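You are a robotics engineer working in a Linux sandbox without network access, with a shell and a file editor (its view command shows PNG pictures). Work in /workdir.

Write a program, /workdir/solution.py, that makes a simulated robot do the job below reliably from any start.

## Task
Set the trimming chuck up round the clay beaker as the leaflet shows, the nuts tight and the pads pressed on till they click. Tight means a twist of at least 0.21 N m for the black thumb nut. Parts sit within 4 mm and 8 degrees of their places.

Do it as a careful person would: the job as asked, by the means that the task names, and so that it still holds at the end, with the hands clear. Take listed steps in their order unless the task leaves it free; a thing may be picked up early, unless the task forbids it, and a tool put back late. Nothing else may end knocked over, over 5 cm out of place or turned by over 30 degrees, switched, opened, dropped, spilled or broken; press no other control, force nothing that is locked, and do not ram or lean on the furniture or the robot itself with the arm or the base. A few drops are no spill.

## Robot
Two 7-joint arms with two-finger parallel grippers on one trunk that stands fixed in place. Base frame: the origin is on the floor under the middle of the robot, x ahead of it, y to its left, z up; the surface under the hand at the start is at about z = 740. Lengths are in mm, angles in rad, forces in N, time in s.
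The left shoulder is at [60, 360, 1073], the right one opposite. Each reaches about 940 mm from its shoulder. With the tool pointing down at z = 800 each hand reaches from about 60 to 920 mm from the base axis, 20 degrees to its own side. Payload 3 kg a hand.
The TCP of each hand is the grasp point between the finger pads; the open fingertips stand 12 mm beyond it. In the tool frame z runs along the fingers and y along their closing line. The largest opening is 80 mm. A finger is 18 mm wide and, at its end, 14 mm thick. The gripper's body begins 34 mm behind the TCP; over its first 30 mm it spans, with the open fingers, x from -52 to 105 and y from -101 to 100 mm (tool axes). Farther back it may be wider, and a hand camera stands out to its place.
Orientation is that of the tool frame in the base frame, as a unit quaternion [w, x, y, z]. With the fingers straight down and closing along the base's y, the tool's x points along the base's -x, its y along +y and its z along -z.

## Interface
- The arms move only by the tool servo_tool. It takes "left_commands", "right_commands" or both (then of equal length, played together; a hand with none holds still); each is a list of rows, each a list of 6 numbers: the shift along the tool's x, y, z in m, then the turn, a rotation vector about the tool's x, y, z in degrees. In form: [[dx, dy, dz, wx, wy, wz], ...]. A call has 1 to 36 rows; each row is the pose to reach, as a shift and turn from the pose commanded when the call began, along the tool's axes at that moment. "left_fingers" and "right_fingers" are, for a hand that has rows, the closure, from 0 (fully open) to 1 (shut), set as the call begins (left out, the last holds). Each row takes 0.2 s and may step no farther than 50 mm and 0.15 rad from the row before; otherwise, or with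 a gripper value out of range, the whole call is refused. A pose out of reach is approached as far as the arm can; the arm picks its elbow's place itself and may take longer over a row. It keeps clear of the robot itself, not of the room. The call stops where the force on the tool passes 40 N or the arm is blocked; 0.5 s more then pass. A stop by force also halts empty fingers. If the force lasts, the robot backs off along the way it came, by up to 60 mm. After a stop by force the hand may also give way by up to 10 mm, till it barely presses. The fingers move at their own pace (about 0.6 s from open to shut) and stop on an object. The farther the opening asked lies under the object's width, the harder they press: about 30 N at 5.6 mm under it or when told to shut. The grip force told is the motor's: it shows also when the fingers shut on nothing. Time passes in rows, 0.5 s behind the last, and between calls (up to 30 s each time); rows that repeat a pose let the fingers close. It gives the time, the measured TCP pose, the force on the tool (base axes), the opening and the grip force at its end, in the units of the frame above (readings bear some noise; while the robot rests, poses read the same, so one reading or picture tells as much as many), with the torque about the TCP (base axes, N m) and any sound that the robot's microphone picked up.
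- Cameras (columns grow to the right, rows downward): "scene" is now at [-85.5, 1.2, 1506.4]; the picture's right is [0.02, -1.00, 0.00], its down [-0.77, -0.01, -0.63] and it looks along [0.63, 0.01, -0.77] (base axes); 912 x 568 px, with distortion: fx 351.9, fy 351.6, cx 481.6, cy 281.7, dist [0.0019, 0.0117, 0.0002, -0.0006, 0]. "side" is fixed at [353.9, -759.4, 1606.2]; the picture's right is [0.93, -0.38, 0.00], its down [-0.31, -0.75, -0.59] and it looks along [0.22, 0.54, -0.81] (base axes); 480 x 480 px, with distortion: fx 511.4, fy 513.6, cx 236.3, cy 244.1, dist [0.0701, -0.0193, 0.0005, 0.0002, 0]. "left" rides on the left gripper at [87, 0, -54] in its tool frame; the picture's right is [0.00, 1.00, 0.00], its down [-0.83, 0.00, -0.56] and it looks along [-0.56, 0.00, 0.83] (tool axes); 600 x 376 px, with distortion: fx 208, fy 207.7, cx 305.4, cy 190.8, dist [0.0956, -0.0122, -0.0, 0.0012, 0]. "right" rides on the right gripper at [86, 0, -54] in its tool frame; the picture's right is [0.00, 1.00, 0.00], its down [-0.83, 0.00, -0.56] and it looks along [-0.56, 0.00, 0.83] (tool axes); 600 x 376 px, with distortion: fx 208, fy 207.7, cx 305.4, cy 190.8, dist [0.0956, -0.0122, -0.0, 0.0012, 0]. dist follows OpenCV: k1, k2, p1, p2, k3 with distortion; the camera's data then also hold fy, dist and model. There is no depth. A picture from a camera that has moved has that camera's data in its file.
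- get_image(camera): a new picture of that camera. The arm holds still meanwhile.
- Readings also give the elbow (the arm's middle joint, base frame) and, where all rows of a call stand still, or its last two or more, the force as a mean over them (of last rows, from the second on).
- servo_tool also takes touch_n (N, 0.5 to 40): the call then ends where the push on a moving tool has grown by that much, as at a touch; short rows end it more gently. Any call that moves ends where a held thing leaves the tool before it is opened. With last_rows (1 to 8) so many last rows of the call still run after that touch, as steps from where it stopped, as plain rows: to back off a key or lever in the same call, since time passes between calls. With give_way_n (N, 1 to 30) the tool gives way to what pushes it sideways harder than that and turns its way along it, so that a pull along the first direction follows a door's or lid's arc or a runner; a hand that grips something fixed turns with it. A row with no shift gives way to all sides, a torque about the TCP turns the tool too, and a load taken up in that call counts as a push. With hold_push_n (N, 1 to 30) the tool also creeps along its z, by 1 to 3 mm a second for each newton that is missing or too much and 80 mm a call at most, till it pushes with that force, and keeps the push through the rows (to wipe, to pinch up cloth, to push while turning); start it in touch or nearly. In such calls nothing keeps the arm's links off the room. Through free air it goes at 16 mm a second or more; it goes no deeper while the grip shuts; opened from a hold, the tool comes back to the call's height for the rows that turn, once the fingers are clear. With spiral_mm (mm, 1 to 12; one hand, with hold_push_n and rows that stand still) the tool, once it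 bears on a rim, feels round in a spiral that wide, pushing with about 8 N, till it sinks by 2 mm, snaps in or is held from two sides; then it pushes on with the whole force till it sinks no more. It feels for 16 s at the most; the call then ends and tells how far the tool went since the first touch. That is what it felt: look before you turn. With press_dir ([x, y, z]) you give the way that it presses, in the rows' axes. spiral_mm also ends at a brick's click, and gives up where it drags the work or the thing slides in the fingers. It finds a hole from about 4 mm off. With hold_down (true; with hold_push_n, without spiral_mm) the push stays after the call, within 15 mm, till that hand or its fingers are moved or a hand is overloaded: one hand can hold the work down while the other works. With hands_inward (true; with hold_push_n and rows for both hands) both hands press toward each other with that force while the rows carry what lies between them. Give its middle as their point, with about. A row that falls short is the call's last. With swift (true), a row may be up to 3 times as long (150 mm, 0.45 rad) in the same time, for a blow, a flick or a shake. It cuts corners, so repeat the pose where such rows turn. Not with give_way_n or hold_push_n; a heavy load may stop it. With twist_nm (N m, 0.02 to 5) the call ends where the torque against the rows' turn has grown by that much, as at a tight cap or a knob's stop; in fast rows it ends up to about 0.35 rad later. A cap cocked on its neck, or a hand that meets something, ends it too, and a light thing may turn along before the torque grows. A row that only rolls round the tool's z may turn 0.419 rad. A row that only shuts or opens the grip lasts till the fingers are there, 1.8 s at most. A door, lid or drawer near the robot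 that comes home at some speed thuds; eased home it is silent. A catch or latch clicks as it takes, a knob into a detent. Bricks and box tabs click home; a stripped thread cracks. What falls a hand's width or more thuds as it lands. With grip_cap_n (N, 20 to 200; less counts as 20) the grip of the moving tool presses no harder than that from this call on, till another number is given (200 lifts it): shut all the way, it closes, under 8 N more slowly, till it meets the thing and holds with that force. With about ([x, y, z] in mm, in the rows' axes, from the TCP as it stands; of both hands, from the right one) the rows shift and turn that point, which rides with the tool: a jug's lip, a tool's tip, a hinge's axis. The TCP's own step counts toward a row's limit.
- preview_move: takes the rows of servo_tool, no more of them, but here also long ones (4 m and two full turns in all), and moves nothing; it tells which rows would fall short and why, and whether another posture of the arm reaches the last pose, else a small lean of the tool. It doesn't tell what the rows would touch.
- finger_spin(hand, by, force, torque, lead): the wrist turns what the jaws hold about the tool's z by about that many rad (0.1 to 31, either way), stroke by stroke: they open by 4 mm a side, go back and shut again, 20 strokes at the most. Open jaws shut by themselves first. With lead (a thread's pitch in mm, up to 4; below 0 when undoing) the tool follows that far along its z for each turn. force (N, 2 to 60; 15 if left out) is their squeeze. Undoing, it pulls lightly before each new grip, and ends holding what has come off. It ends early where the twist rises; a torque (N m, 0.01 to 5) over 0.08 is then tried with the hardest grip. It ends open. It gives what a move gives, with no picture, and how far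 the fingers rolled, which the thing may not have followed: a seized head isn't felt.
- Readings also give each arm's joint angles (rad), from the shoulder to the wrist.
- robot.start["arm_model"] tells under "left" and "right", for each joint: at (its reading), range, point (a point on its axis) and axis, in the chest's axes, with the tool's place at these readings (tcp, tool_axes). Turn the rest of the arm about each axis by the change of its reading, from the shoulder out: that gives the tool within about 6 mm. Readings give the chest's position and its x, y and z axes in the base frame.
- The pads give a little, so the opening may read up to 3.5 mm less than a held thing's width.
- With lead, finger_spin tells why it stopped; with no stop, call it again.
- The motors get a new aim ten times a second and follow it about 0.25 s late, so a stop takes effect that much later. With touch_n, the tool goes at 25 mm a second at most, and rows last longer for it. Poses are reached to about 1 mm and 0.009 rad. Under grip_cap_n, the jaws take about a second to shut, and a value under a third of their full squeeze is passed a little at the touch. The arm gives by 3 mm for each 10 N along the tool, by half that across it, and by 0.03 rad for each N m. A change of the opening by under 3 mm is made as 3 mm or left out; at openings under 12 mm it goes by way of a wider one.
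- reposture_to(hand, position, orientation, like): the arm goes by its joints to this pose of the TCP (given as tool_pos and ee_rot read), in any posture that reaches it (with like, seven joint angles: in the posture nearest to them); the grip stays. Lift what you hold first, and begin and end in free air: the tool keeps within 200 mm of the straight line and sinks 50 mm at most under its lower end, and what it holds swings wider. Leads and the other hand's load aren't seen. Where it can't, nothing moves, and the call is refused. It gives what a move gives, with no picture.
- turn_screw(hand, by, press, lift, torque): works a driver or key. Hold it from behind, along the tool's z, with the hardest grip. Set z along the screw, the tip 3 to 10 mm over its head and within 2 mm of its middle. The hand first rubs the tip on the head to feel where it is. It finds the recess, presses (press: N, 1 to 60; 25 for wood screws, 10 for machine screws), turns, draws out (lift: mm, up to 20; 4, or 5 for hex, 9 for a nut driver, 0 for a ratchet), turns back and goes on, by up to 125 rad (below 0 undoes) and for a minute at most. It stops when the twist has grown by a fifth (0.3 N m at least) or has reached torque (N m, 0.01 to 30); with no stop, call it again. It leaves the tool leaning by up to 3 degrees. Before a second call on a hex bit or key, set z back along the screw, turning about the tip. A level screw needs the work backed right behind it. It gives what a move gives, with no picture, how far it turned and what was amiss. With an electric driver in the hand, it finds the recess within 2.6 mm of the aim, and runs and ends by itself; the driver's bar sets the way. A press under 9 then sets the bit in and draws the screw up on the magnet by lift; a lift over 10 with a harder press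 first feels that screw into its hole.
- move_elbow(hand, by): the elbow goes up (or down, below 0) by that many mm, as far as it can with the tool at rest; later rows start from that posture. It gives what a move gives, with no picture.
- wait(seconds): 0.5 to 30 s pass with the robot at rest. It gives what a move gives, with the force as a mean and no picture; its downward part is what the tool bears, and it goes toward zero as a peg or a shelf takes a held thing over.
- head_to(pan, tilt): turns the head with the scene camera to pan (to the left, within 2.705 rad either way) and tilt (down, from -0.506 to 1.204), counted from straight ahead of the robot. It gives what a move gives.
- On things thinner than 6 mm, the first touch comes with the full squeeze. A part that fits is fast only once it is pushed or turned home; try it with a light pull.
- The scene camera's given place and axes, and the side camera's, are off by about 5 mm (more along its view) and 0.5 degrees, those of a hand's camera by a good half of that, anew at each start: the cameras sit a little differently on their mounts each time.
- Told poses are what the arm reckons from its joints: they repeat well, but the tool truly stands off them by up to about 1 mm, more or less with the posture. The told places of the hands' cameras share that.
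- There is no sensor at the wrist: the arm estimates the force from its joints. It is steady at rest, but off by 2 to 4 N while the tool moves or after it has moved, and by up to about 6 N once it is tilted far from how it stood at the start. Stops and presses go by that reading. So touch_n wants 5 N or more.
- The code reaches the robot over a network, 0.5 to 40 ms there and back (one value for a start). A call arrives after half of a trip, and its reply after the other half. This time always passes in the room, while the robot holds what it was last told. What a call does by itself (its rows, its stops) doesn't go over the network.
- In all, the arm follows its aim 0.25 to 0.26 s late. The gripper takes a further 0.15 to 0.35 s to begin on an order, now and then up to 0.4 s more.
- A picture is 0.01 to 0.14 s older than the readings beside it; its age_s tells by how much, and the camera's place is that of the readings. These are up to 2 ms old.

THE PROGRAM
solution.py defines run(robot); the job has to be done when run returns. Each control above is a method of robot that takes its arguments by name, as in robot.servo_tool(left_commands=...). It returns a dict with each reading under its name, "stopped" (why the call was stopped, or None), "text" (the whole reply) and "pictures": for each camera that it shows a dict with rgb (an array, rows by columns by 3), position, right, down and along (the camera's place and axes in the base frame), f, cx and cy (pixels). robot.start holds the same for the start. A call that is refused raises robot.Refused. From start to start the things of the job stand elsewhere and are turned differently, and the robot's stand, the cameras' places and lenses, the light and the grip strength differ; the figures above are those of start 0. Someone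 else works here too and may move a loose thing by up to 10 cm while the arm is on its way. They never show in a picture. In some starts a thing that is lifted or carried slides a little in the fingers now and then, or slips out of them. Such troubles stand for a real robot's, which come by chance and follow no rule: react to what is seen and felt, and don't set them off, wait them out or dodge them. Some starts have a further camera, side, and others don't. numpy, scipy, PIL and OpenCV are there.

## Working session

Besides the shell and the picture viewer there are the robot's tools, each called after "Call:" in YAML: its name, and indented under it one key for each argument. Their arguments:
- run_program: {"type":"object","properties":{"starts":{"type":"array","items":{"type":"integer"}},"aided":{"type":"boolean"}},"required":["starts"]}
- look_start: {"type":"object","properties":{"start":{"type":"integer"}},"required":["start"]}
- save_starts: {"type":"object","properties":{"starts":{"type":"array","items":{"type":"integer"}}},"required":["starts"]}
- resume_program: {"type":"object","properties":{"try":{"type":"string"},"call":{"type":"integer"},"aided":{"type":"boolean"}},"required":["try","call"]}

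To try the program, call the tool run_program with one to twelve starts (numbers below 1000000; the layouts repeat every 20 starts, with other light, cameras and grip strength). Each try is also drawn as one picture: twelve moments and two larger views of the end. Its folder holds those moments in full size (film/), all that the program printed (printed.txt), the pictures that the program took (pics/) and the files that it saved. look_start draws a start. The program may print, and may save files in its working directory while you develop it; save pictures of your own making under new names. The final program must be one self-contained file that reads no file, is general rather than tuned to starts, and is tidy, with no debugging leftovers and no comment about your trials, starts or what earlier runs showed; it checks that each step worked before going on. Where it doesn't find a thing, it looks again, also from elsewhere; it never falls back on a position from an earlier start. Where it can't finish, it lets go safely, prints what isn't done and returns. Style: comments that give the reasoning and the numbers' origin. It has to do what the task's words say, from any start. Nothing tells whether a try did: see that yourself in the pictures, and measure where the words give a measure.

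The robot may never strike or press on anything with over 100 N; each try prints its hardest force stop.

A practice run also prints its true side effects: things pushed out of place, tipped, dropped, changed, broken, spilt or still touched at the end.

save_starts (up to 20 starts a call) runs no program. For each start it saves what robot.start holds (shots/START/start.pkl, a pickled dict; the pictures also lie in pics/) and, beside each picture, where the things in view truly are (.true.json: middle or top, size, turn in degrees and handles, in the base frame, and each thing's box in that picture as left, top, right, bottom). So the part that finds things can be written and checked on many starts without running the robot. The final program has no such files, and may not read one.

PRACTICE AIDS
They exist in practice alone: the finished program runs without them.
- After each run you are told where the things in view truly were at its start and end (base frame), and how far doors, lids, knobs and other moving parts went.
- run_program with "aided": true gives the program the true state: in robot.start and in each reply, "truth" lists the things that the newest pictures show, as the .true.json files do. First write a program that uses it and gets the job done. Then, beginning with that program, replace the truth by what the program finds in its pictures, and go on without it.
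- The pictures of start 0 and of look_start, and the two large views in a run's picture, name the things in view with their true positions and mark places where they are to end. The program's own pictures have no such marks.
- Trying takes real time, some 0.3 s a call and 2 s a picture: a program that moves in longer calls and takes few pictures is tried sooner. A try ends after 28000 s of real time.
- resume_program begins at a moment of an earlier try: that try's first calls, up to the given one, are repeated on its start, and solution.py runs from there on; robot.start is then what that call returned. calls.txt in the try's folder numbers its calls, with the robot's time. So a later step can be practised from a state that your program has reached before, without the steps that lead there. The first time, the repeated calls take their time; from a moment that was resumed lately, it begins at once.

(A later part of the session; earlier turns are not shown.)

Call:
run_program:
  starts: [87,161,166,177,163,169,172,160,168,165,171,179]
  aided: true

```text
start 87: the program ran to its end; ended at 2291 s after 1349 calls; force stops 0; side effects: none; picture: runs/032_start87/film.png
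truly, at the start (base frame, mm): chuck plate middle [715.0, -75.0, 789.0], turned -90.0 degrees; chuck jaw middle [837.0, 130.0, 761.0], turned 120.0 degrees; nylon washer middle [730.0, -245.0, 766.0], turned -90.0 degrees; steel chuck post middle [805.0, -265.0, 787.0], turned -90.0 degrees; chuck jaw middle [687.0, 340.0, 749.0], turned -174.0 degrees; nylon washer middle [730.0, -295.0, 766.0], turned -90.0 degrees; steel chuck post middle [805.0, -320.0, 787.0], turned -90.0 degrees; chuck jaw middle [554.0, 280.0, 761.0], turned -9.0 degrees; nylon washer middle [730.0, -345.0, 766.0], turned -90.0 degrees; steel chuck post middle [805.0, -375.0, 787.0], turned -90.0 degrees; cork mat middle [585.0, 105.0, 758.0], turned -90.0 degrees; wooden centring cone middle [658.0, 151.0, 771.0], turned 111.0 degrees; upturned clay beaker middle [809.0, 363.0, 769.0], turned 3.0 degrees; brass trimming spinner middle [570.0, 10.0, 762.0], turned -90.0 degrees; black thumb nut middle [619.0, -236.0, 760.0], turned 90.0 degrees; rubber pad middle [640.0, -284.0, 765.0], turned -114.0 degrees
truly, at the end (base frame, mm): chuck plate middle [716.0, -74.0, 789.0], turned -91.0 degrees; chuck jaw middle [679.0, -135.0, 791.0], turned -121.0 degrees; nylon washer middle [668.0, -155.0, 802.0], turned -127.0 degrees; steel chuck post middle [696.0, -37.0, 817.0], turned -89.0 degrees; chuck jaw middle [682.0, -12.0, 791.0], turned 119.0 degrees; nylon washer middle [671.0, 8.0, 802.0], turned -152.0 degrees; steel chuck post middle [759.0, -75.0, 817.0], turned -75.0 degrees; chuck jaw middle [788.0, -75.0, 791.0], turned -2.0 degrees; nylon washer middle [811.0, -76.0, 802.0], turned -73.0 degrees; steel chuck post middle [694.0, -111.0, 817.0], turned 0.0 degrees; cork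 mat middle [717.0, -75.0, 788.0], turned -76.0 degrees; wooden centring cone middle [717.0, -75.0, 813.0], turned 104.0 degrees; upturned clay beaker middle [717.0, -74.0, 838.0], turned -144.0 degrees; brass trimming spinner middle [717.0, -74.0, 886.0], turned -91.0 degrees; black thumb nut middle [671.0, 8.0, 812.0], turned 58.0 degrees; rubber pad middle [759.0, -75.0, 849.0], turned -113.0 degrees
Trying again: the jaw is not plainly in its place.
Trying again: the washer slipped out of the fingers.
Trying again: the washer is not plainly in its place.
The chuck is set up.
calls [1349, 166] cpu 205

start 161: the program ran to its end; ended at 2418 s after 1349 calls; force stops 0; side effects: none; picture: runs/032_start161/film.png
truly, at the start (base frame, mm): chuck plate middle [715.0, 25.0, 789.0], turned -90.0 degrees; chuck jaw middle [808.0, 222.0, 761.0], turned 66.0 degrees; nylon washer middle [730.0, -145.0, 766.0], turned -90.0 degrees; steel chuck post middle [805.0, -165.0, 787.0], turned -90.0 degrees; chuck jaw middle [676.0, 271.0, 761.0], turned 44.0 degrees; nylon washer middle [730.0, -195.0, 766.0], turned -90.0 degrees; steel chuck post middle [805.0, -220.0, 787.0], turned -90.0 degrees; chuck jaw middle [730.0, 403.0, 759.0], turned 32.0 degrees; nylon washer middle [730.0, -245.0, 766.0], turned -90.0 degrees; steel chuck post middle [805.0, -275.0, 787.0], turned -90.0 degrees; cork mat middle [585.0, 205.0, 758.0], turned -90.0 degrees; wooden centring cone middle [543.0, 307.0, 771.0], turned -45.0 degrees; upturned clay beaker middle [633.0, 386.0, 796.0], turned -32.0 degrees; brass trimming spinner middle [567.0, 91.0, 762.0], turned 8.0 degrees; black thumb nut middle [655.0, -145.0, 760.0], turned 90.0 degrees; rubber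 pad middle [569.0, -91.0, 765.0], turned -167.0 degrees
truly, at the end (base frame, mm): chuck plate middle [716.0, 27.0, 789.0], turned -91.0 degrees; chuck jaw middle [680.0, -35.0, 791.0], turned -120.0 degrees; nylon washer middle [670.0, 109.0, 802.0], turned -91.0 degrees; steel chuck post middle [758.0, 26.0, 817.0], turned -84.0 degrees; chuck jaw middle [786.0, 26.0, 791.0], turned -1.0 degrees; nylon washer middle [810.0, 25.0, 802.0], turned -47.0 degrees; steel chuck post middle [695.0, 64.0, 817.0], turned 63.0 degrees; chuck jaw middle [681.0, 89.0, 791.0], turned 119.0 degrees; nylon washer middle [668.0, -54.0, 802.0], turned -61.0 degrees; steel chuck post middle [695.0, -9.0, 817.0], turned -90.0 degrees; cork mat middle [716.0, 27.0, 788.0], turned -92.0 degrees; wooden centring cone middle [716.0, 27.0, 813.0], turned -51.0 degrees; upturned clay beaker middle [715.0, 26.0, 838.0], turned -49.0 degrees; brass trimming spinner middle [715.0, 27.0, 886.0], turned 6.0 degrees; black thumb nut middle [810.0, 25.0, 812.0], turned 94.0 degrees; rubber pad middle [758.0, 26.0, 849.0], turned -164.0 degrees
Trying again: injected post.
Trying again: the post is not plainly in its place.
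Trying again: the pad is not plainly in its place.
The chuck is set up.
calls [1349, 176] cpu 476

start 166: the program ran to its end; ended at 3410 s after 1887 calls; force stops 0; side effects: chuck pad on the floor; picture: runs/032_start166/film.png
truly, at the start (base frame, mm): chuck plate middle [715.0, -25.0, 789.0], turned -90.0 degrees; chuck jaw middle [802.0, 147.0, 761.0], turned -159.0 degrees; nylon washer middle [730.0, -195.0, 766.0], turned -90.0 degrees; steel chuck post middle [805.0, -215.0, 787.0], turned -90.0 degrees; chuck jaw middle [711.0, 260.0, 761.0], turned -170.0 degrees; nylon washer middle [730.0, -245.0, 766.0], turned -90.0 degrees; steel chuck post middle [805.0, -270.0, 787.0], turned -90.0 degrees; chuck jaw middle [781.0, 313.0, 761.0], turned 171.0 degrees; nylon washer middle [730.0, -295.0, 766.0], turned -90.0 degrees; steel chuck post middle [805.0, -325.0, 787.0], turned -90.0 degrees; cork mat middle [610.0, 186.0, 758.0], turned 101.0 degrees; wooden centring cone middle [563.0, 336.0, 771.0], turned -97.0 degrees; upturned clay beaker middle [658.0, 382.0, 784.0], turned -107.0 degrees; brass trimming spinner middle [570.0, 60.0, 762.0], turned -90.0 degrees; black thumb nut middle [557.0, -125.0, 760.0], turned 56.0 degrees; rubber pad middle [564.0, -29.0, 765.0], turned 180.0 degrees
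truly, at the end (base frame, mm): chuck plate middle [715.0, -24.0, 789.0], turned -91.0 degrees; chuck jaw middle [680.0, 39.0, 791.0], turned 119.0 degrees; nylon washer middle [669.0, 58.0, 802.0], turned -119.0 degrees; steel chuck post middle [757.0, -24.0, 817.0], turned -92.0 degrees; chuck jaw middle [786.0, -25.0, 791.0], turned -2.0 degrees; nylon washer middle [809.0, -26.0, 802.0], turned -61.0 degrees; steel chuck post middle [694.0, 14.0, 817.0], turned -95.0 degrees; chuck jaw middle [679.0, -85.0, 791.0], turned -122.0 degrees; nylon washer middle [666.0, -104.0, 802.0], turned -31.0 degrees; steel chuck post middle [694.0, -60.0, 817.0], turned -12.0 degrees; cork mat middle [716.0, -25.0, 788.0], turned 99.0 degrees; wooden centring cone middle [715.0, -24.0, 813.0], turned -37.0 degrees; upturned clay beaker middle [658.0, 382.0, 784.0], turned -107.0 degrees; brass trimming spinner middle [570.0, 135.0, 762.0], turned -60.0 degrees; black thumb nut middle [666.0, -104.0, 812.0], turned 17.0 degrees; rubber pad middle [-1380.0, -410.0, 13.0], turned -169.0 degrees
Trying again: injected washer.
Trying again: injected thumb nut.
Trying again: the post is not plainly in its place.
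Trying again: the post is not where it was.
Trying again: the post is not where it was.
Trying again: the post is not where it was.
Trying again: the post is not where it was.
Trying again: the post is not where it was.
Trying again: the post is not where it was.
Trying again: the post is not where it was.
Trying again: the fingers did not get round the post.
Trying again: the fingers did not get round the post.
Trying again: the pad is not where it was.
Trying again: injected post.
Trying again: injected pad.
Not finished: no pad is to be found. Fitted so far: {'cork mat': 1, 'cone': 1, 'jaw': 3, 'washer': 3, 'thumb nut': 3, 'post': 3, 'pad': 2}.
calls [1887, 312] cpu 628

start 177: the program ran to its end; ended at 783 s after 501 calls; force stops 0; side effects: chuck jaw on the floor; picture: runs/032_start177/film.png
truly, at the start (base frame, mm): chuck plate middle [715.0, -25.0, 789.0], turned -90.0 degrees; chuck jaw middle [530.0, 164.0, 760.0], turned -50.0 degrees; nylon washer middle [730.0, -195.0, 766.0], turned -90.0 degrees; steel chuck post middle [805.0, -215.0, 787.0], turned -90.0 degrees; chuck jaw middle [762.0, 225.0, 761.0], turned -180.0 degrees; nylon washer middle [730.0, -245.0, 766.0], turned -90.0 degrees; steel chuck post middle [805.0, -270.0, 787.0], turned -90.0 degrees; chuck jaw middle [741.0, 365.0, 756.0], turned -155.0 degrees; nylon washer middle [730.0, -295.0, 766.0], turned -90.0 degrees; steel chuck post middle [805.0, -325.0, 787.0], turned -90.0 degrees; cork mat middle [530.0, -64.0, 756.0], turned -121.0 degrees; wooden centring cone middle [646.0, 386.0, 759.0], turned 170.0 degrees; upturned clay beaker middle [669.0, 258.0, 796.0], turned -2.0 degrees; brass trimming spinner middle [570.0, 60.0, 762.0], turned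 -90.0 degrees; black thumb nut middle [626.0, -187.0, 760.0], turned -156.0 degrees; rubber pad middle [580.0, -195.0, 765.0], turned 90.0 degrees
truly, at the end (base frame, mm): chuck plate middle [715.0, -25.0, 789.0], turned -90.0 degrees; chuck jaw middle [275.0, -460.0, 9.0], turned -113.0 degrees; nylon washer middle [730.0, -195.0, 766.0], turned -90.0 degrees; steel chuck post middle [805.0, -215.0, 787.0], turned -90.0 degrees; chuck jaw middle [679.0, -87.0, 791.0], turned -120.0 degrees; nylon washer middle [730.0, -245.0, 766.0], turned -90.0 degrees; steel chuck post middle [805.0, -270.0, 787.0], turned -90.0 degrees; chuck jaw middle [787.0, -25.0, 791.0], turned 0.0 degrees; nylon washer middle [730.0, -295.0, 766.0], turned -90.0 degrees; steel chuck post middle [805.0, -325.0, 787.0], turned -90.0 degrees; cork mat middle [715.0, -25.0, 788.0], turned -49.0 degrees; wooden centring cone middle [715.0, -25.0, 813.0], turned 180.0 degrees; upturned clay beaker middle [669.0, 258.0, 796.0], turned -2.0 degrees; brass trimming spinner middle [570.0, 60.0, 762.0], turned -90.0 degrees; black thumb nut middle [626.0, -187.0, 760.0], turned -156.0 degrees; rubber pad middle [580.0, -195.0, 765.0], turned 90.0 degrees
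Trying again: the cone is not plainly in its place.
Trying again: injected jaw.
Not finished: no jaw is to be found. Fitted so far: {'cork mat': 1, 'cone': 1, 'jaw': 2}.
calls [501, 122] cpu 81

start 163: the program ran to its end; ended at 2710 s after 1520 calls; force stops 2, the hardest at 40 N; side effects: none; picture: runs/032_start163/film.png
truly, at the start (base frame, mm): chuck plate middle [665.0, 25.0, 789.0], turned -90.0 degrees; chuck jaw middle [791.0, 237.0, 761.0], turned 84.0 degrees; nylon washer middle [680.0, -145.0, 766.0], turned -90.0 degrees; steel chuck post middle [755.0, -165.0, 787.0], turned -90.0 degrees; chuck jaw middle [737.0, 274.0, 761.0], turned 97.0 degrees; nylon washer middle [680.0, -195.0, 766.0], turned -90.0 degrees; steel chuck post middle [755.0, -220.0, 787.0], turned -90.0 degrees; chuck jaw middle [665.0, 428.0, 749.0], turned -2.0 degrees; nylon washer middle [680.0, -245.0, 766.0], turned -90.0 degrees; steel chuck post middle [755.0, -275.0, 787.0], turned -90.0 degrees; cork mat middle [474.0, 215.0, 755.0], turned 0.0 degrees; wooden centring cone middle [516.0, 302.0, 771.0], turned 123.0 degrees; upturned clay beaker middle [504.0, 380.0, 796.0], turned 177.0 degrees; brass trimming spinner middle [520.0, 110.0, 762.0], turned -90.0 degrees; black thumb nut middle [515.0, 53.0, 760.0], turned 3.0 degrees; rubber pad middle [506.0, -103.0, 765.0], turned 14.0 degrees
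truly, at the end (base frame, mm): chuck plate middle [665.0, 25.0, 789.0], turned -90.0 degrees; chuck jaw middle [630.0, 86.0, 791.0], turned 119.0 degrees; nylon washer middle [617.0, -56.0, 802.0], turned -93.0 degrees; steel chuck post middle [708.0, 25.0, 817.0], turned -91.0 degrees; chuck jaw middle [737.0, 24.0, 791.0], turned -1.0 degrees; nylon washer middle [759.0, 24.0, 802.0], turned -62.0 degrees; steel chuck post middle [644.0, 61.0, 817.0], turned -62.0 degrees; chuck jaw middle [629.0, -37.0, 791.0], turned -120.0 degrees; nylon washer middle [618.0, 107.0, 802.0], turned 1.0 degrees; steel chuck post middle [644.0, -12.0, 817.0], turned -125.0 degrees; cork mat middle [666.0, 25.0, 788.0], turned -49.0 degrees; wooden centring cone middle [665.0, 25.0, 813.0], turned 128.0 degrees; upturned clay beaker middle [665.0, 24.0, 838.0], turned 179.0 degrees; brass trimming spinner middle [665.0, 24.0, 886.0], turned -91.0 degrees; black thumb nut middle [759.0, 24.0, 812.0], turned -35.0 degrees; rubber pad middle [644.0, -12.0, 849.0], turned 3.0 degrees
Trying again: the washer is not plainly in its place.
Trying again: the thumb nut is not plainly in its place.
Trying again: the post is not plainly in its place.
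Trying again: injected pad.
The pad has not clicked, so its post is turned over.
Trying again: injected post.
The chuck is set up.
calls [1520, 226] cpu 505

start 169: the program ran to its end; ended at 3623 s after 1883 calls; force stops 5, the hardest at 281 N; side effects: none; picture: runs/032_start169/film.png
truly, at the start (base frame, mm): chuck plate middle [515.0, 25.0, 789.0], turned -90.0 degrees; chuck jaw middle [484.0, 226.0, 761.0], turned -9.0 degrees; nylon washer middle [530.0, -145.0, 766.0], turned -90.0 degrees; steel chuck post middle [605.0, -165.0, 787.0], turned -90.0 degrees; chuck jaw middle [603.0, 273.0, 761.0], turned 27.0 degrees; nylon washer middle [530.0, -195.0, 766.0], turned -90.0 degrees; steel chuck post middle [605.0, -220.0, 787.0], turned -90.0 degrees; chuck jaw middle [464.0, 392.0, 761.0], turned -165.0 degrees; nylon washer middle [530.0, -245.0, 766.0], turned -90.0 degrees; steel chuck post middle [605.0, -275.0, 787.0], turned -90.0 degrees; cork mat middle [328.0, 183.0, 756.0], turned -141.0 degrees; wooden centring cone middle [544.0, 418.0, 759.0], turned -172.0 degrees; upturned clay beaker middle [340.0, 300.0, 796.0], turned 59.0 degrees; brass trimming spinner middle [365.0, -24.0, 762.0], turned 171.0 degrees; black thumb nut middle [455.0, -145.0, 760.0], turned 90.0 degrees; rubber pad middle [380.0, -145.0, 765.0], turned 90.0 degrees
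truly, at the end (base frame, mm): chuck plate middle [515.0, 26.0, 789.0], turned -91.0 degrees; chuck jaw middle [478.0, -35.0, 791.0], turned -120.0 degrees; nylon washer middle [469.0, 108.0, 802.0], turned -91.0 degrees; steel chuck post middle [558.0, 25.0, 817.0], turned -93.0 degrees; chuck jaw middle [587.0, 25.0, 791.0], turned -1.0 degrees; nylon washer middle [467.0, -54.0, 802.0], turned -46.0 degrees; steel chuck post middle [597.0, -254.0, 779.0], turned 168.0 degrees; chuck jaw middle [480.0, 88.0, 791.0], turned 119.0 degrees; nylon washer middle [609.0, 25.0, 802.0], turned -65.0 degrees; steel chuck post middle [494.0, 62.0, 817.0], turned -90.0 degrees; cork mat middle [515.0, 26.0, 788.0], turned -117.0 degrees; wooden centring cone middle [515.0, 27.0, 813.0], turned -170.0 degrees; upturned clay beaker middle [445.0, 281.0, 796.0], turned 59.0 degrees; brass trimming spinner middle [365.0, -24.0, 762.0], turned 171.0 degrees; black thumb nut middle [609.0, 25.0, 812.0], turned 61.0 degrees; rubber pad middle [380.0, -145.0, 765.0], turned 90.0 degrees
Trying again: the cork mat is not plainly in its place.
Trying again: the jaw is not plainly in its place.
Trying again: the jaw is not plainly in its place.
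Trying again: injected post.
Trying again: the post is not where it was.
Trying again: stopped in row 11 (right hand): the force on the tool passed its limit at 281 N (the readings are from after the stop); the commanded pose is now the measured one.
Trying again: stopped in row 1 (right hand): the force on the tool passed its limit at 69 N (the readings are from after the stop); the commanded pose is now the measured one.
Trying again: stopped in row 1 (right hand): the force on the tool passed its limit at 45 N (the readings are from after the stop); the commanded pose is now the measured one.
Trying again: stopped in row 5 (right hand): the force on the tool passed its limit at 55 N (the readings are from after the stop); the commanded pose is now the measured one.
Trying again: stopped in row 12 (right hand): the force on the tool passed its limit at 70 N (the readings are from after the stop); the commanded pose is now the measured one.
Not finished: no post is to be found. Fitted so far: {'cork mat': 1, 'cone': 1, 'jaw': 3, 'washer': 3, 'thumb nut': 3, 'post': 2}.
calls [1883, 354] cpu 2102

start 172: the program ran to its end; ended at 3583 s after 2176 calls; force stops 0; side effects: none; picture: runs/032_start172/film.png
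truly, at the start (base frame, mm): chuck plate middle [515.0, -25.0, 789.0], turned -90.0 degrees; chuck jaw middle [524.0, 138.0, 761.0], turned 179.0 degrees; nylon washer middle [530.0, -195.0, 766.0], turned -90.0 degrees; steel chuck post middle [605.0, -215.0, 787.0], turned -90.0 degrees; chuck jaw middle [436.0, 383.0, 755.0], turned -106.0 degrees; nylon washer middle [530.0, -245.0, 766.0], turned -90.0 degrees; steel chuck post middle [605.0, -270.0, 787.0], turned -90.0 degrees; chuck jaw middle [580.0, 266.0, 761.0], turned 157.0 degrees; nylon washer middle [530.0, -295.0, 766.0], turned -90.0 degrees; steel chuck post middle [605.0, -325.0, 787.0], turned -90.0 degrees; cork mat middle [350.0, 99.0, 758.0], turned -84.0 degrees; wooden centring cone middle [533.0, 365.0, 765.0], turned -77.0 degrees; upturned clay beaker middle [466.0, 256.0, 796.0], turned -137.0 degrees; brass trimming spinner middle [356.0, 22.0, 762.0], turned -23.0 degrees; black thumb nut middle [473.0, -197.0, 760.0], turned -176.0 degrees; rubber pad middle [366.0, -151.0, 765.0], turned 64.0 degrees
truly, at the end (base frame, mm): chuck plate middle [515.0, -26.0, 789.0], turned -90.0 degrees; chuck jaw middle [480.0, 38.0, 791.0], turned 120.0 degrees; nylon washer middle [609.0, -26.0, 802.0], turned -91.0 degrees; steel chuck post middle [494.0, 12.0, 817.0], turned -105.0 degrees; chuck jaw middle [479.0, -87.0, 791.0], turned -120.0 degrees; nylon washer middle [467.0, -107.0, 802.0], turned -74.0 degrees; steel chuck post middle [494.0, -62.0, 817.0], turned -100.0 degrees; chuck jaw middle [586.0, -26.0, 791.0], turned 0.0 degrees; nylon washer middle [468.0, 56.0, 802.0], turned -90.0 degrees; steel chuck post middle [558.0, -27.0, 817.0], turned -101.0 degrees; cork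 mat middle [516.0, -25.0, 788.0], turned -86.0 degrees; wooden centring cone middle [515.0, -25.0, 813.0], turned -80.0 degrees; upturned clay beaker middle [516.0, -24.0, 838.0], turned -37.0 degrees; brass trimming spinner middle [517.0, -23.0, 886.0], turned -73.0 degrees; black thumb nut middle [469.0, 56.0, 812.0], turned 160.0 degrees; rubber pad middle [557.0, -27.0, 849.0], turned 65.0 degrees
Trying again: injected jaw.
Trying again: the beaker slipped out of the fingers.
Trying again: the jaw slipped out of the fingers.
Trying again: the jaw slipped out of the fingers.
Trying again: injected jaw.
Trying again: the fingers did not get round the jaw.
Trying again: the fingers did not get round the jaw.
Trying again: the fingers did not get round the jaw.
Trying again: the fingers did not get round the jaw.
Trying again: the fingers did not get round the jaw.
Trying again: the fingers did not get round the jaw.
Trying again: injected jaw.
Trying again: injected washer.
Trying again: the post slipped out of the fingers.
Trying again: the pad is not plainly in its place.
Trying again: the pad slipped out of the fingers.
Trying again: injected pad.
Trying again: injected beaker.
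Trying again: the spinner slipped out of the fingers.
The chuck is set up.
calls [2176, 332] cpu 452

start 160: the program ran to its end; ended at 2140 s after 1318 calls; force stops 0; side effects: none; picture: runs/032_start160/film.png
truly, at the start (base frame, mm): chuck plate middle [565.0, -75.0, 789.0], turned -90.0 degrees; chuck jaw middle [548.0, 126.0, 761.0], turned 54.0 degrees; nylon washer middle [580.0, -245.0, 766.0], turned -90.0 degrees; steel chuck post middle [655.0, -265.0, 787.0], turned -90.0 degrees; chuck jaw middle [571.0, 343.0, 749.0], turned -178.0 degrees; nylon washer middle [580.0, -295.0, 766.0], turned -90.0 degrees; steel chuck post middle [655.0, -320.0, 787.0], turned -90.0 degrees; chuck jaw middle [671.0, 225.0, 761.0], turned -135.0 degrees; nylon washer middle [580.0, -345.0, 766.0], turned -90.0 degrees; steel chuck post middle [655.0, -375.0, 787.0], turned -90.0 degrees; cork mat middle [435.0, 105.0, 758.0], turned -90.0 degrees; wooden centring cone middle [401.0, 200.0, 771.0], turned 47.0 degrees; upturned clay beaker middle [429.0, 346.0, 768.0], turned -174.0 degrees; brass trimming spinner middle [406.0, 37.0, 762.0], turned 111.0 degrees; black thumb nut middle [534.0, -256.0, 760.0], turned 126.0 degrees; rubber pad middle [417.0, -108.0, 765.0], turned 118.0 degrees
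truly, at the end (base frame, mm): chuck plate middle [565.0, -75.0, 789.0], turned -91.0 degrees; chuck jaw middle [637.0, -75.0, 791.0], turned -1.0 degrees; nylon washer middle [659.0, -76.0, 802.0], turned -91.0 degrees; steel chuck post middle [608.0, -74.0, 817.0], turned -74.0 degrees; chuck jaw middle [530.0, -12.0, 791.0], turned 119.0 degrees; nylon washer middle [519.0, 8.0, 802.0], turned -121.0 degrees; steel chuck post middle [544.0, -37.0, 817.0], turned -88.0 degrees; chuck jaw middle [529.0, -136.0, 791.0], turned -121.0 degrees; nylon washer middle [518.0, -156.0, 802.0], turned -60.0 degrees; steel chuck post middle [545.0, -111.0, 817.0], turned -88.0 degrees; cork mat middle [566.0, -74.0, 788.0], turned -90.0 degrees; wooden centring cone middle [565.0, -75.0, 813.0], turned 48.0 degrees; upturned clay beaker middle [564.0, -75.0, 838.0], turned 10.0 degrees; brass trimming spinner middle [565.0, -75.0, 886.0], turned 110.0 degrees; black thumb nut middle [659.0, -76.0, 812.0], turned 100.0 degrees; rubber pad middle [608.0, -74.0, 849.0], turned 116.0 degrees
Trying again: injected jaw.
Trying again: injected post.
Trying again: the pad is not plainly in its place.
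The chuck is set up.
calls [1318, 175] cpu 154

start 168: the program ran to its end; ended at 1917 s after 1121 calls; force stops 0; side effects: none; picture: runs/032_start168/film.png
truly, at the start (base frame, mm): chuck plate middle [615.0, 75.0, 789.0], turned -90.0 degrees; chuck jaw middle [741.0, 438.0, 761.0], turned -153.0 degrees; nylon washer middle [630.0, -95.0, 766.0], turned -90.0 degrees; steel chuck post middle [705.0, -115.0, 787.0], turned -90.0 degrees; chuck jaw middle [443.0, 360.0, 761.0], turned -18.0 degrees; nylon washer middle [630.0, -145.0, 766.0], turned -90.0 degrees; steel chuck post middle [705.0, -170.0, 787.0], turned -90.0 degrees; chuck jaw middle [640.0, 445.0, 761.0], turned -64.0 degrees; nylon washer middle [630.0, -195.0, 766.0], turned -90.0 degrees; steel chuck post middle [705.0, -225.0, 787.0], turned -90.0 degrees; cork mat middle [713.0, 256.0, 758.0], turned -163.0 degrees; wooden centring cone middle [557.0, 305.0, 771.0], turned 79.0 degrees; upturned clay beaker middle [473.0, 520.0, 769.0], turned -1.0 degrees; brass trimming spinner middle [470.0, 160.0, 762.0], turned -90.0 degrees; black thumb nut middle [534.0, -116.0, 760.0], turned 58.0 degrees; rubber pad middle [481.0, -124.0, 765.0], turned -107.0 degrees
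truly, at the end (base frame, mm): chuck plate middle [616.0, 75.0, 789.0], turned -90.0 degrees; chuck jaw middle [581.0, 137.0, 791.0], turned 120.0 degrees; nylon washer middle [709.0, 74.0, 802.0], turned -91.0 degrees; steel chuck post middle [658.0, 75.0, 817.0], turned -91.0 degrees; chuck jaw middle [580.0, 14.0, 791.0], turned -120.0 degrees; nylon washer middle [567.0, -6.0, 802.0], turned -15.0 degrees; steel chuck post middle [596.0, 112.0, 817.0], turned -91.0 degrees; chuck jaw middle [687.0, 75.0, 791.0], turned 0.0 degrees; nylon washer middle [570.0, 157.0, 802.0], turned 0.0 degrees; steel chuck post middle [595.0, 39.0, 817.0], turned -13.0 degrees; cork mat middle [616.0, 75.0, 788.0], turned -148.0 degrees; wooden centring cone middle [616.0, 75.0, 813.0], turned 82.0 degrees; upturned clay beaker middle [618.0, 74.0, 838.0], turned -163.0 degrees; brass trimming spinner middle [618.0, 74.0, 886.0], turned -88.0 degrees; black thumb nut middle [710.0, 74.0, 812.0], turned 37.0 degrees; rubber pad middle [596.0, 112.0, 849.0], turned -109.0 degrees
Trying again: the thumb nut is not plainly in its place.
Trying again: the pad is not plainly in its place.
The chuck is set up.
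calls [1121, 143] cpu 155

start 165: the program ran to its end; ended at 1469 s after 914 calls; force stops 1, the hardest at 44 N; side effects: none; picture: runs/032_start165/film.png
truly, at the start (base frame, mm): chuck plate middle [515.0, -25.0, 789.0], turned -90.0 degrees; chuck jaw middle [586.0, 152.0, 761.0], turned 10.0 degrees; nylon washer middle [530.0, -195.0, 766.0], turned -90.0 degrees; steel chuck post middle [605.0, -215.0, 787.0], turned -90.0 degrees; chuck jaw middle [624.0, 231.0, 761.0], turned 103.0 degrees; nylon washer middle [530.0, -245.0, 766.0], turned -90.0 degrees; steel chuck post middle [605.0, -270.0, 787.0], turned -90.0 degrees; chuck jaw middle [538.0, 395.0, 749.0], turned 3.0 degrees; nylon washer middle [530.0, -295.0, 766.0], turned -90.0 degrees; steel chuck post middle [605.0, -325.0, 787.0], turned -90.0 degrees; cork mat middle [385.0, 155.0, 758.0], turned -90.0 degrees; wooden centring cone middle [616.0, 328.0, 771.0], turned -168.0 degrees; upturned clay beaker middle [416.0, 396.0, 784.0], turned 43.0 degrees; brass trimming spinner middle [370.0, 60.0, 762.0], turned -90.0 degrees; black thumb nut middle [422.0, -174.0, 760.0], turned 90.0 degrees; rubber pad middle [469.0, -175.0, 765.0], turned -138.0 degrees
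truly, at the end (base frame, mm): chuck plate middle [515.0, -25.0, 789.0], turned -90.0 degrees; chuck jaw middle [587.0, -25.0, 791.0], turned 0.0 degrees; nylon washer middle [609.0, -25.0, 802.0], turned -90.0 degrees; steel chuck post middle [605.0, -215.0, 787.0], turned -90.0 degrees; chuck jaw middle [479.0, 38.0, 791.0], turned 120.0 degrees; nylon washer middle [468.0, -106.0, 790.0], turned -51.0 degrees; steel chuck post middle [605.0, -270.0, 787.0], turned -90.0 degrees; chuck jaw middle [500.0, -102.0, 794.0], turned -119.0 degrees; nylon washer middle [468.0, 57.0, 802.0], turned 14.0 degrees; steel chuck post middle [605.0, -325.0, 787.0], turned -90.0 degrees; cork mat middle [516.0, -24.0, 788.0], turned -90.0 degrees; wooden centring cone middle [516.0, -24.0, 813.0], turned -171.0 degrees; upturned clay beaker middle [416.0, 396.0, 784.0], turned 43.0 degrees; brass trimming spinner middle [370.0, 60.0, 762.0], turned -90.0 degrees; black thumb nut middle [422.0, -174.0, 760.0], turned 90.0 degrees; rubber pad middle [469.0, -175.0, 765.0], turned -138.0 degrees
Trying again: injected washer.
Trying again: stopped in row 3 (right hand): the force on the tool changed by as much as was asked; the commanded pose now lies on the row's line, as far along as the tool got.
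Trying again: stopped in row 3 (left hand): the force on the tool changed by as much as was asked; the commanded pose now lies on the row's line, as far along as the tool got.
Trying again: stopped in row 3 (left hand): the force on the tool passed its limit at 44 N (the readings are from after the stop); the commanded pose is now the measured one.
Trying again: the washer is not plainly in its place.
Not finished: no washer is to be found. Fitted so far: {'cork mat': 1, 'cone': 1, 'jaw': 3, 'washer': 2}.
calls [914, 206] cpu 236

start 171: the program ran to its end; ended at 2397 s after 1433 calls; force stops 1, the hardest at 40 N; side effects: none; picture: runs/032_start171/film.png
truly, at the start (base frame, mm): chuck plate middle [615.0, 75.0, 789.0], turned -90.0 degrees; chuck jaw middle [662.0, 255.0, 761.0], turned -180.0 degrees; nylon washer middle [630.0, -95.0, 766.0], turned -90.0 degrees; steel chuck post middle [705.0, -115.0, 787.0], turned -90.0 degrees; chuck jaw middle [636.0, 476.0, 749.0], turned -165.0 degrees; nylon washer middle [630.0, -145.0, 766.0], turned -90.0 degrees; steel chuck post middle [705.0, -170.0, 787.0], turned -90.0 degrees; chuck jaw middle [688.0, 357.0, 761.0], turned -150.0 degrees; nylon washer middle [630.0, -195.0, 766.0], turned -90.0 degrees; steel chuck post middle [705.0, -225.0, 787.0], turned -90.0 degrees; cork mat middle [476.0, 244.0, 758.0], turned -163.0 degrees; wooden centring cone middle [562.0, 341.0, 771.0], turned -103.0 degrees; upturned clay beaker middle [489.0, 478.0, 784.0], turned 175.0 degrees; brass trimming spinner middle [470.0, 160.0, 762.0], turned -90.0 degrees; black thumb nut middle [529.0, -93.0, 760.0], turned 11.0 degrees; rubber pad middle [725.0, -77.0, 765.0], turned 148.0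 degrees
truly, at the end (base frame, mm): chuck plate middle [615.0, 77.0, 789.0], turned -90.0 degrees; chuck jaw middle [580.0, 16.0, 791.0], turned -120.0 degrees; nylon washer middle [709.0, 77.0, 802.0], turned -91.0 degrees; steel chuck post middle [657.0, 77.0, 817.0], turned -89.0 degrees; chuck jaw middle [580.0, 139.0, 791.0], turned 120.0 degrees; nylon washer middle [568.0, 159.0, 802.0], turned -120.0 degrees; steel chuck post middle [595.0, 41.0, 817.0], turned -9.0 degrees; chuck jaw middle [686.0, 77.0, 791.0], turned 0.0 degrees; nylon washer middle [568.0, -4.0, 802.0], turned -60.0 degrees; steel chuck post middle [595.0, 114.0, 817.0], turned -71.0 degrees; cork mat middle [615.0, 77.0, 788.0], turned -150.0 degrees; upturned clay beaker middle [615.0, 78.0, 838.0], turned -156.0 degrees; brass trimming spinner middle [615.0, 79.0, 886.0], turned -92.0 degrees; black thumb nut middle [709.0, 77.0, 812.0], turned -22.0 degrees; rubber pad middle [595.0, 114.0, 849.0], turned -173.0 degrees; black thumb nut middle [568.0, -4.0, 812.0], turned -169.0 degrees
Trying again: the thumb nut slipped out of the fingers.
Trying again: injected pad.
Trying again: injected thumb nut.
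Trying again: the post slipped out of the fingers.
Trying again: injected pad.
The chuck is set up.
calls [1433, 207] cpu 308

start 179: the program ran to its end; ended at 2146 s after 1243 calls; force stops 0; side effects: none; picture: runs/032_start179/film.png
truly, at the start (base frame, mm): chuck plate middle [665.0, 75.0, 789.0], turned -90.0 degrees; chuck jaw middle [757.0, 244.0, 761.0], turned -154.0 degrees; nylon washer middle [680.0, -95.0, 766.0], turned -90.0 degrees; steel chuck post middle [755.0, -115.0, 787.0], turned -90.0 degrees; chuck jaw middle [536.0, 325.0, 761.0], turned 14.0 degrees; nylon washer middle [680.0, -145.0, 766.0], turned -90.0 degrees; steel chuck post middle [755.0, -170.0, 787.0], turned -90.0 degrees; chuck jaw middle [744.0, 449.0, 760.0], turned 135.0 degrees; nylon washer middle [680.0, -195.0, 766.0], turned -90.0 degrees; steel chuck post middle [755.0, -225.0, 787.0], turned -90.0 degrees; cork mat middle [545.0, 248.0, 758.0], turned -173.0 degrees; wooden centring cone middle [594.0, 481.0, 759.0], turned 157.0 degrees; upturned clay beaker middle [682.0, 344.0, 796.0], turned -161.0 degrees; brass trimming spinner middle [512.0, 15.0, 762.0], turned 165.0 degrees; black thumb nut middle [591.0, -80.0, 760.0], turned -77.0 degrees; rubber pad middle [544.0, -99.0, 765.0], turned -94.0 degrees
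truly, at the end (base frame, mm): chuck plate middle [663.0, 75.0, 789.0], turned -90.0 degrees; chuck jaw middle [628.0, 14.0, 791.0], turned -120.0 degrees; nylon washer middle [757.0, 75.0, 802.0], turned -91.0 degrees; steel chuck post middle [643.0, 39.0, 817.0], turned 68.0 degrees; chuck jaw middle [735.0, 75.0, 791.0], turned 0.0 degrees; nylon washer middle [616.0, 157.0, 802.0], turned -90.0 degrees; steel chuck post middle [707.0, 75.0, 817.0], turned -88.0 degrees; chuck jaw middle [627.0, 138.0, 791.0], turned 120.0 degrees; nylon washer middle [616.0, -6.0, 802.0], turned 179.0 degrees; steel chuck post middle [642.0, 113.0, 817.0], turned -106.0 degrees; cork mat middle [664.0, 75.0, 788.0], turned -173.0 degrees; wooden centring cone middle [664.0, 75.0, 813.0], turned 142.0 degrees; upturned clay beaker middle [662.0, 75.0, 838.0], turned -160.0 degrees; brass trimming spinner middle [662.0, 76.0, 886.0], turned 164.0 degrees; black thumb nut middle [757.0, 75.0, 812.0], turned -100.0 degrees; rubber pad middle [707.0, 75.0, 849.0], turned -92.0 degrees
Trying again: the jaw is not plainly in its place.
Trying again: the thumb nut is not plainly in its place.
Trying again: the thumb nut slipped out of the fingers.
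Trying again: injected post.
The chuck is set up.
calls [1243, 177] cpu 327
```

```bash
cd /workdir; grep -n "passed its limit" runs/032_start169/log.txt | cut -c1-200; grep -n "INJECT\|!!" runs/032_start169/log.txt | cut -c1-140 | head -30
```

```text
1679:1365   . servo r 11 t2498 [ 768.8 -619.3  883.3] F [-1.  -0.4 -2.1] Tz-0.23 w79.9 y28.82 {'right_fingers': 0.0} ['stopped in row 11 (right hand): the force on the tool passed its limit at 281 N (
1680:1365   !! Bumped('stopped in row 11 (right hand): the force on the tool passed its limit at 281 N (the readings are from after the stop); the commanded pose is now the measured one')
1681:1365  !! Bumped('stopped in row 11 (right hand): the force on the tool passed its limit at 281 N (the readings are from after the stop); the commanded pose is now the measured one')
1685:1367   . servo r 1 t2502 [ 775.4 -620.   877.9] F [-0.1 -1.3 -2.3] Tz-0.08 w79.9 y27.13 {'right_fingers': 0.0} ['stopped in row 1 (right hand): the force on the tool passed its limit at 69 N (the
1686:1367   !! Bumped('stopped in row 1 (right hand): the force on the tool passed its limit at 69 N (the readings are from after the stop); the commanded pose is now the measured one')
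1687:1367  !! Bumped('stopped in row 1 (right hand): the force on the tool passed its limit at 69 N (the readings are from after the stop); the commanded pose is now the measured one')
1691:1369   . servo r 1 t2506 [ 774.  -621.1  894. ] F [-0.9 -0.6 -0.2] Tz-0.11 w79.9 y28.10 {'right_fingers': 0.0} ['stopped in row 1 (right hand): the force on the tool passed its limit at 45 N (the
1692:1369   !! Bumped('stopped in row 1 (right hand): the force on the tool passed its limit at 45 N (the readings are from after the stop); the commanded pose is now the measured one')
1693:1369  !! Bumped('stopped in row 1 (right hand): the force on the tool passed its limit at 45 N (the readings are from after the stop); the commanded pose is now the measured one')
1701:1375   . servo r 5 t2513 [ 775.6 -610.7  926.7] F [-0.9 -0.6 -3.3] Tz-0.12 w79.9 y24.60 {'right_fingers': 0.0} ['stopped in row 5 (right hand): the force on the tool passed its limit at 55 N (the
1702:1375   !! Bumped('stopped in row 5 (right hand): the force on the tool passed its limit at 55 N (the readings are from after the stop); the commanded pose is now the measured one')
1703:1375  !! Bumped('stopped in row 5 (right hand): the force on the tool passed its limit at 55 N (the readings are from after the stop); the commanded pose is now the measured one')
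1994:1633    . servo r 12 t3069 [ 798.8 -588.1  879.3] F [ 0.1 -1.3 -2.3] Tz-0.13 w79.9 y28.60 {'right_fingers': 0.0} ['stopped in row 12 (right hand): the force on the tool passed its limit at 70 N (
1995:1633    !! Bumped('stopped in row 12 (right hand): the force on the tool passed its limit at 70 N (the readings are from after the stop); the commanded pose is now the measured one')
1996:1633   !! Bumped('stopped in row 12 (right hand): the force on the tool passed its limit at 70 N (the readings are from after the stop); the commanded pose is now the measured one')
1997:1633  !! Bumped('stopped in row 12 (right hand): the force on the tool passed its limit at 70 N (the readings are from after the stop); the commanded pose is now the measured one')
299: 239   INJECT cork mat d3 [495.2  42.9 891.8]
320: 255   !! Mishap('the cork mat is not plainly in its place')
321: 255  !! Mishap('the cork mat is not plainly in its place')
484: 363   INJECT jaw d3 [474.4 -33.4 888.1]
503: 377   !! Mishap('the jaw is not plainly in its place')
504: 377  !! Mishap('the jaw is not plainly in its place')
590: 444   !! Mishap('the jaw is not plainly in its place')
591: 444  !! Mishap('the jaw is not plainly in its place')
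1278:1035   INJECT post d1000 [ 605.7 -220.6  902.3]
1282:1038   !! Slipped('injected post')
1283:1038  !! Slipped('injected post')
1490:1201    INJECT beaker d20 [401.5 295.6 948.1]
1525:1228   !! Mishap('the post is not where it was')
1526:1228  !! Mishap('the post is not where it was')
1680:1365   !! Bumped('stopped in row 11 (right hand): the force on the tool passed its limit at 281 N (the readings are from after the stop
1681:1365  !! Bumped('stopped in row 11 (right hand): the force on the tool passed its limit at 281 N (the readings are from after the stop)
1686:1367   !! Bumped('stopped in row 1 (right hand): the force on the tool passed its limit at 69 N (the readings are from after the stop);
1687:1367  !! Bumped('stopped in row 1 (right hand): the force on the tool passed its limit at 69 N (the readings are from after the stop); 
1692:1369   !! Bumped('stopped in row 1 (right hand): the force on the tool passed its limit at 45 N (the readings are from after the stop);
1693:1369  !! Bumped('stopped in row 1 (right hand): the force on the tool passed its limit at 45 N (the readings are from after the stop); 
1702:1375   !! Bumped('stopped in row 5 (right hand): the force on the tool passed its limit at 55 N (the readings are from after the stop);
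1703:1375  !! Bumped('stopped in row 5 (right hand): the force on the tool passed its limit at 55 N (the readings are from after the stop); 
1995:1633    !! Bumped('stopped in row 12 (right hand): the force on the tool passed its limit at 70 N (the readings are from after the stop
1996:1633   !! Bumped('stopped in row 12 (right hand): the force on the tool passed its limit at 70 N (the readings are from after the stop)
1997:1633  !! Bumped('stopped in row 12 (right hand): the force on the tool passed its limit at 70 N (the readings are from after the stop);
2281:1881  !! Unfinished('no post is to be found')
```

```bash
cd /workdir; sh lg 032_start169 1030 1390 | cut -c1-190 | grep -v chuck; sh lg 032_start169 1360 1366 all | cut -c1-150; ls runs/032_start169/pics | sed -n '215,235p' | tr '\n' ' '
```

```text
1034  > put right post@[558.3  25.7 782.9] 
1035   INJECT post d1000 [ 605.7 -220.6  902.3]
1037   . wait r 0 t1768 [ 605.5 -219.4  924. ] F [ 0.1 -0.3  0. ] Tz0.00 w17.9 y-225.18 {'seconds': 1.0} 
1038   !! Slipped('injected post')
1038  !! Slipped('injected post')
1038 > take_stock
1063  > inspect post[ 525.9 -209.   786.9] t4
1072   = 0.13 post[ 525.9 -209.   786.9] t4
1098  > inspect post[ 601.6 -232.8  799. ] t27
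1105   = 0.21 post[ 601.6 -232.8  799. ] t27
1131  > inspect post[349.4 292.9 787.3] t2
1139   = 0.40 post[348.6 297.5 787. ] t0
1139  = True
1139 > move_toward post@[557.2  25.  782. ]
1139  > take right post at [ 605.7 -164.8  787. ] cost 0.5 lean 0 b 0 open 22.0 to [557.2  25.  782. ]
1144   last look 0.59 post[ 605.8 -164.9  787. ] t0
1149  > put right post@[557.2  25.  782. ] 
1161  > confirm right post@[558.3  25.3 782.2]
1163   = post[558.6  25.  817. ] t0 0.59@782 0.47@785 0.42@789 0.41@793
1163  = post[558.6  25.  817. ] t0
1163 > move_toward post@[494.6  63.6 782.2]
1163  > take right post at [ 605.5 -275.4  787. ] cost 0.7 lean 0 b 0 open 22.0 to [494.6  63.6 782.2]
1168   last look 0.56 post[ 605.5 -274.8  787. ] t0
1173  > put right post@[494.6  63.6 782.2] 
1186  > confirm right post@[494.9  63.3 782.4]
1188   = post[495.1  62.8 817.2] t0 0.67@782 0.57@786 0.52@789 0.51@793
1188  = post[495.1  62.8 817.2] t0
1188 > move_toward post@[494.2  -8.8 781.6]
1188  > take right beaker at [371.7 305.6 795.9] cost 1.7 lean 0 b 0 open 69.59917726032496 to [490.9 265.4 752. ]
1194   last look 0.75 beaker[372.  305.7 796. ] t0
1199  > lay_down right beaker at [372.  305.7 796. ] cost 1.7 lean 0 b 0 open 69.59917726032496 to [490.9 265.4 752. ]
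1199   > put right beaker@[490.9 265.4 752. ] 
1201    INJECT beaker d20 [401.5 295.6 948.1]
1203    . wait r 0 t2141 [490.7 265.7 947.3] F [-0.1 -0.2  0.1] Tz-0.09 w65.5 y-179.66 {'seconds': 1.0} 
1206   > inspect beaker[490.9 265.4 796. ] t0
1214    = 0.74 beaker[445.  280.6 796. ] t0
1214 > move_toward post@[494.2  -8.8 781.6]
1214  > take right post at [348.6 297.5 787. ] cost 1.8 lean 0 b 0 open 22.0 to [494.2  -8.8 781.6]
1220   last look 0.06 post[348.5 296.6 787. ] t0
1220   > inspect post[348.6 297.5 787. ] t0
1228    = 0.11 post[348.6 297.5 787. ] t0
1228   !! Mishap('the post is not where it was')
1228  !! Mishap('the post is not where it was')
1228 > take_stock
1255  > inspect post[ 525.8 -209.5  786.9] t4
1264   = 0.12 post[ 525.8 -209.5  786.9] t4
1290  > inspect post[ 588.6 -304.8  786.9] t1
1299   = 0.22 post[ 588.6 -304.8  786.9] t1
1326  > inspect post[ 810.  -502.3  775.7] t12
1336   = 0.23 post[ 810.  -502.3  775.7] t12
1363  > inspect post[ 864.3 -569.7  774.9] t2
1365   !! Bumped('stopped in row 11 (right hand): the force on the tool passed its limit at 281 N (the readings are from after the stop); the commanded pose is now the measured one')
1365  !! Bumped('stopped in row 11 (right hand): the force on the tool passed its limit at 281 N (the readings are from after the stop); the commanded pose is now the measured one')
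1365 > take_stock
1365  > inspect post[ 864.3 -569.7  774.9] t2
1367   !! Bumped('stopped in row 1 (right hand): the force on the tool passed its limit at 69 N (the readings are from after the stop); the commanded pose is now the measured one')
1367  !! Bumped('stopped in row 1 (right hand): the force on the tool passed its limit at 69 N (the readings are from after the stop); the commanded pose is now the measured one')
1367 > take_stock
1367  > inspect post[ 864.3 -569.7  774.9] t2
1369   !! Bumped('stopped in row 1 (right hand): the force on the tool passed its limit at 45 N (the readings are from after the stop); the commanded pose is now the measured one')
1369  !! Bumped('stopped in row 1 (right hand): the force on the tool passed its limit at 45 N (the readings are from after the stop); the commanded pose is now the measured one')
1369 > take_stock
1369  > inspect post[ 864.3 -569.7  774.9] t2
1375   !! Bumped('stopped in row 5 (right hand): the force on the tool passed its limit at 55 N (the readings are from after the stop); the commanded pose is now the measured one')
1375  !! Bumped('stopped in row 5 (right hand): the force on the tool passed its limit at 55 N (the readings are from after the stop); the commanded pose is now the measured one')
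1375 > take_stock
1375  > inspect post[ 864.3 -569.7  774.9] t2
1384   = 0.20 post[ 864.3 -569.7  774.9] t2
1361  . servo l 4 t2461 [548.4 375.6 949.7] F [-1.2  0.2 -0.6] Tz-0.07 w80.0 y0.23 {'left_fingers': 0.0} 
1362  . servo l 2 t2463 [547.7 376.5 950.9] F [-1.4  1.2 -2. ] Tz-0.06 w80.0 y0.23  
1363  > inspect post[ 864.3 -569.7  774.9] t2
1364   . servo l 8 t2495 [ 380.3  580.8 1048.7] F [ 0.2  0.9 -2.1] Tz0.01 w80.0 y-0.34  
1365   . servo r 11 t2498 [ 768.8 -619.3  883.3] F [-1.  -0.4 -2.1] Tz-0.23 w79.9 y28.82 {'right_fingers': 0.0} ['stopped in row 11 (right hand): the 
1365   !! Bumped('stopped in row 11 (right hand): the force on the tool passed its limit at 281 N (the readings are from after the stop); the commande
1365  !! Bumped('stopped in row 11 (right hand): the force on the tool passed its limit at 281 N (the readings are from after the stop); the commanded
1365 > take_stock
1365  > inspect post[ 864.3 -569.7  774.9] t2
1366   . servo r 1 t2501 [ 774.2 -620.2  879.8] F [-16.2   4.5   5.9] Tz-0.95 w79.9 y28.24 {'right_fingers': 0.0} 
1392_left.json 1392_left.png 1395_left.json 1395_left.png 1401_right.json 1401_right.png 1406_right.json 1406_right.png 1411_right.json 1411_right.png 1414_right.json 1414_right.png 1417_right.json 1417_right.png 1420_right.json 1420_right.png 1424_left.json 1424_left.png 1427_left.json 1427_left.png 142_left.json 
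```

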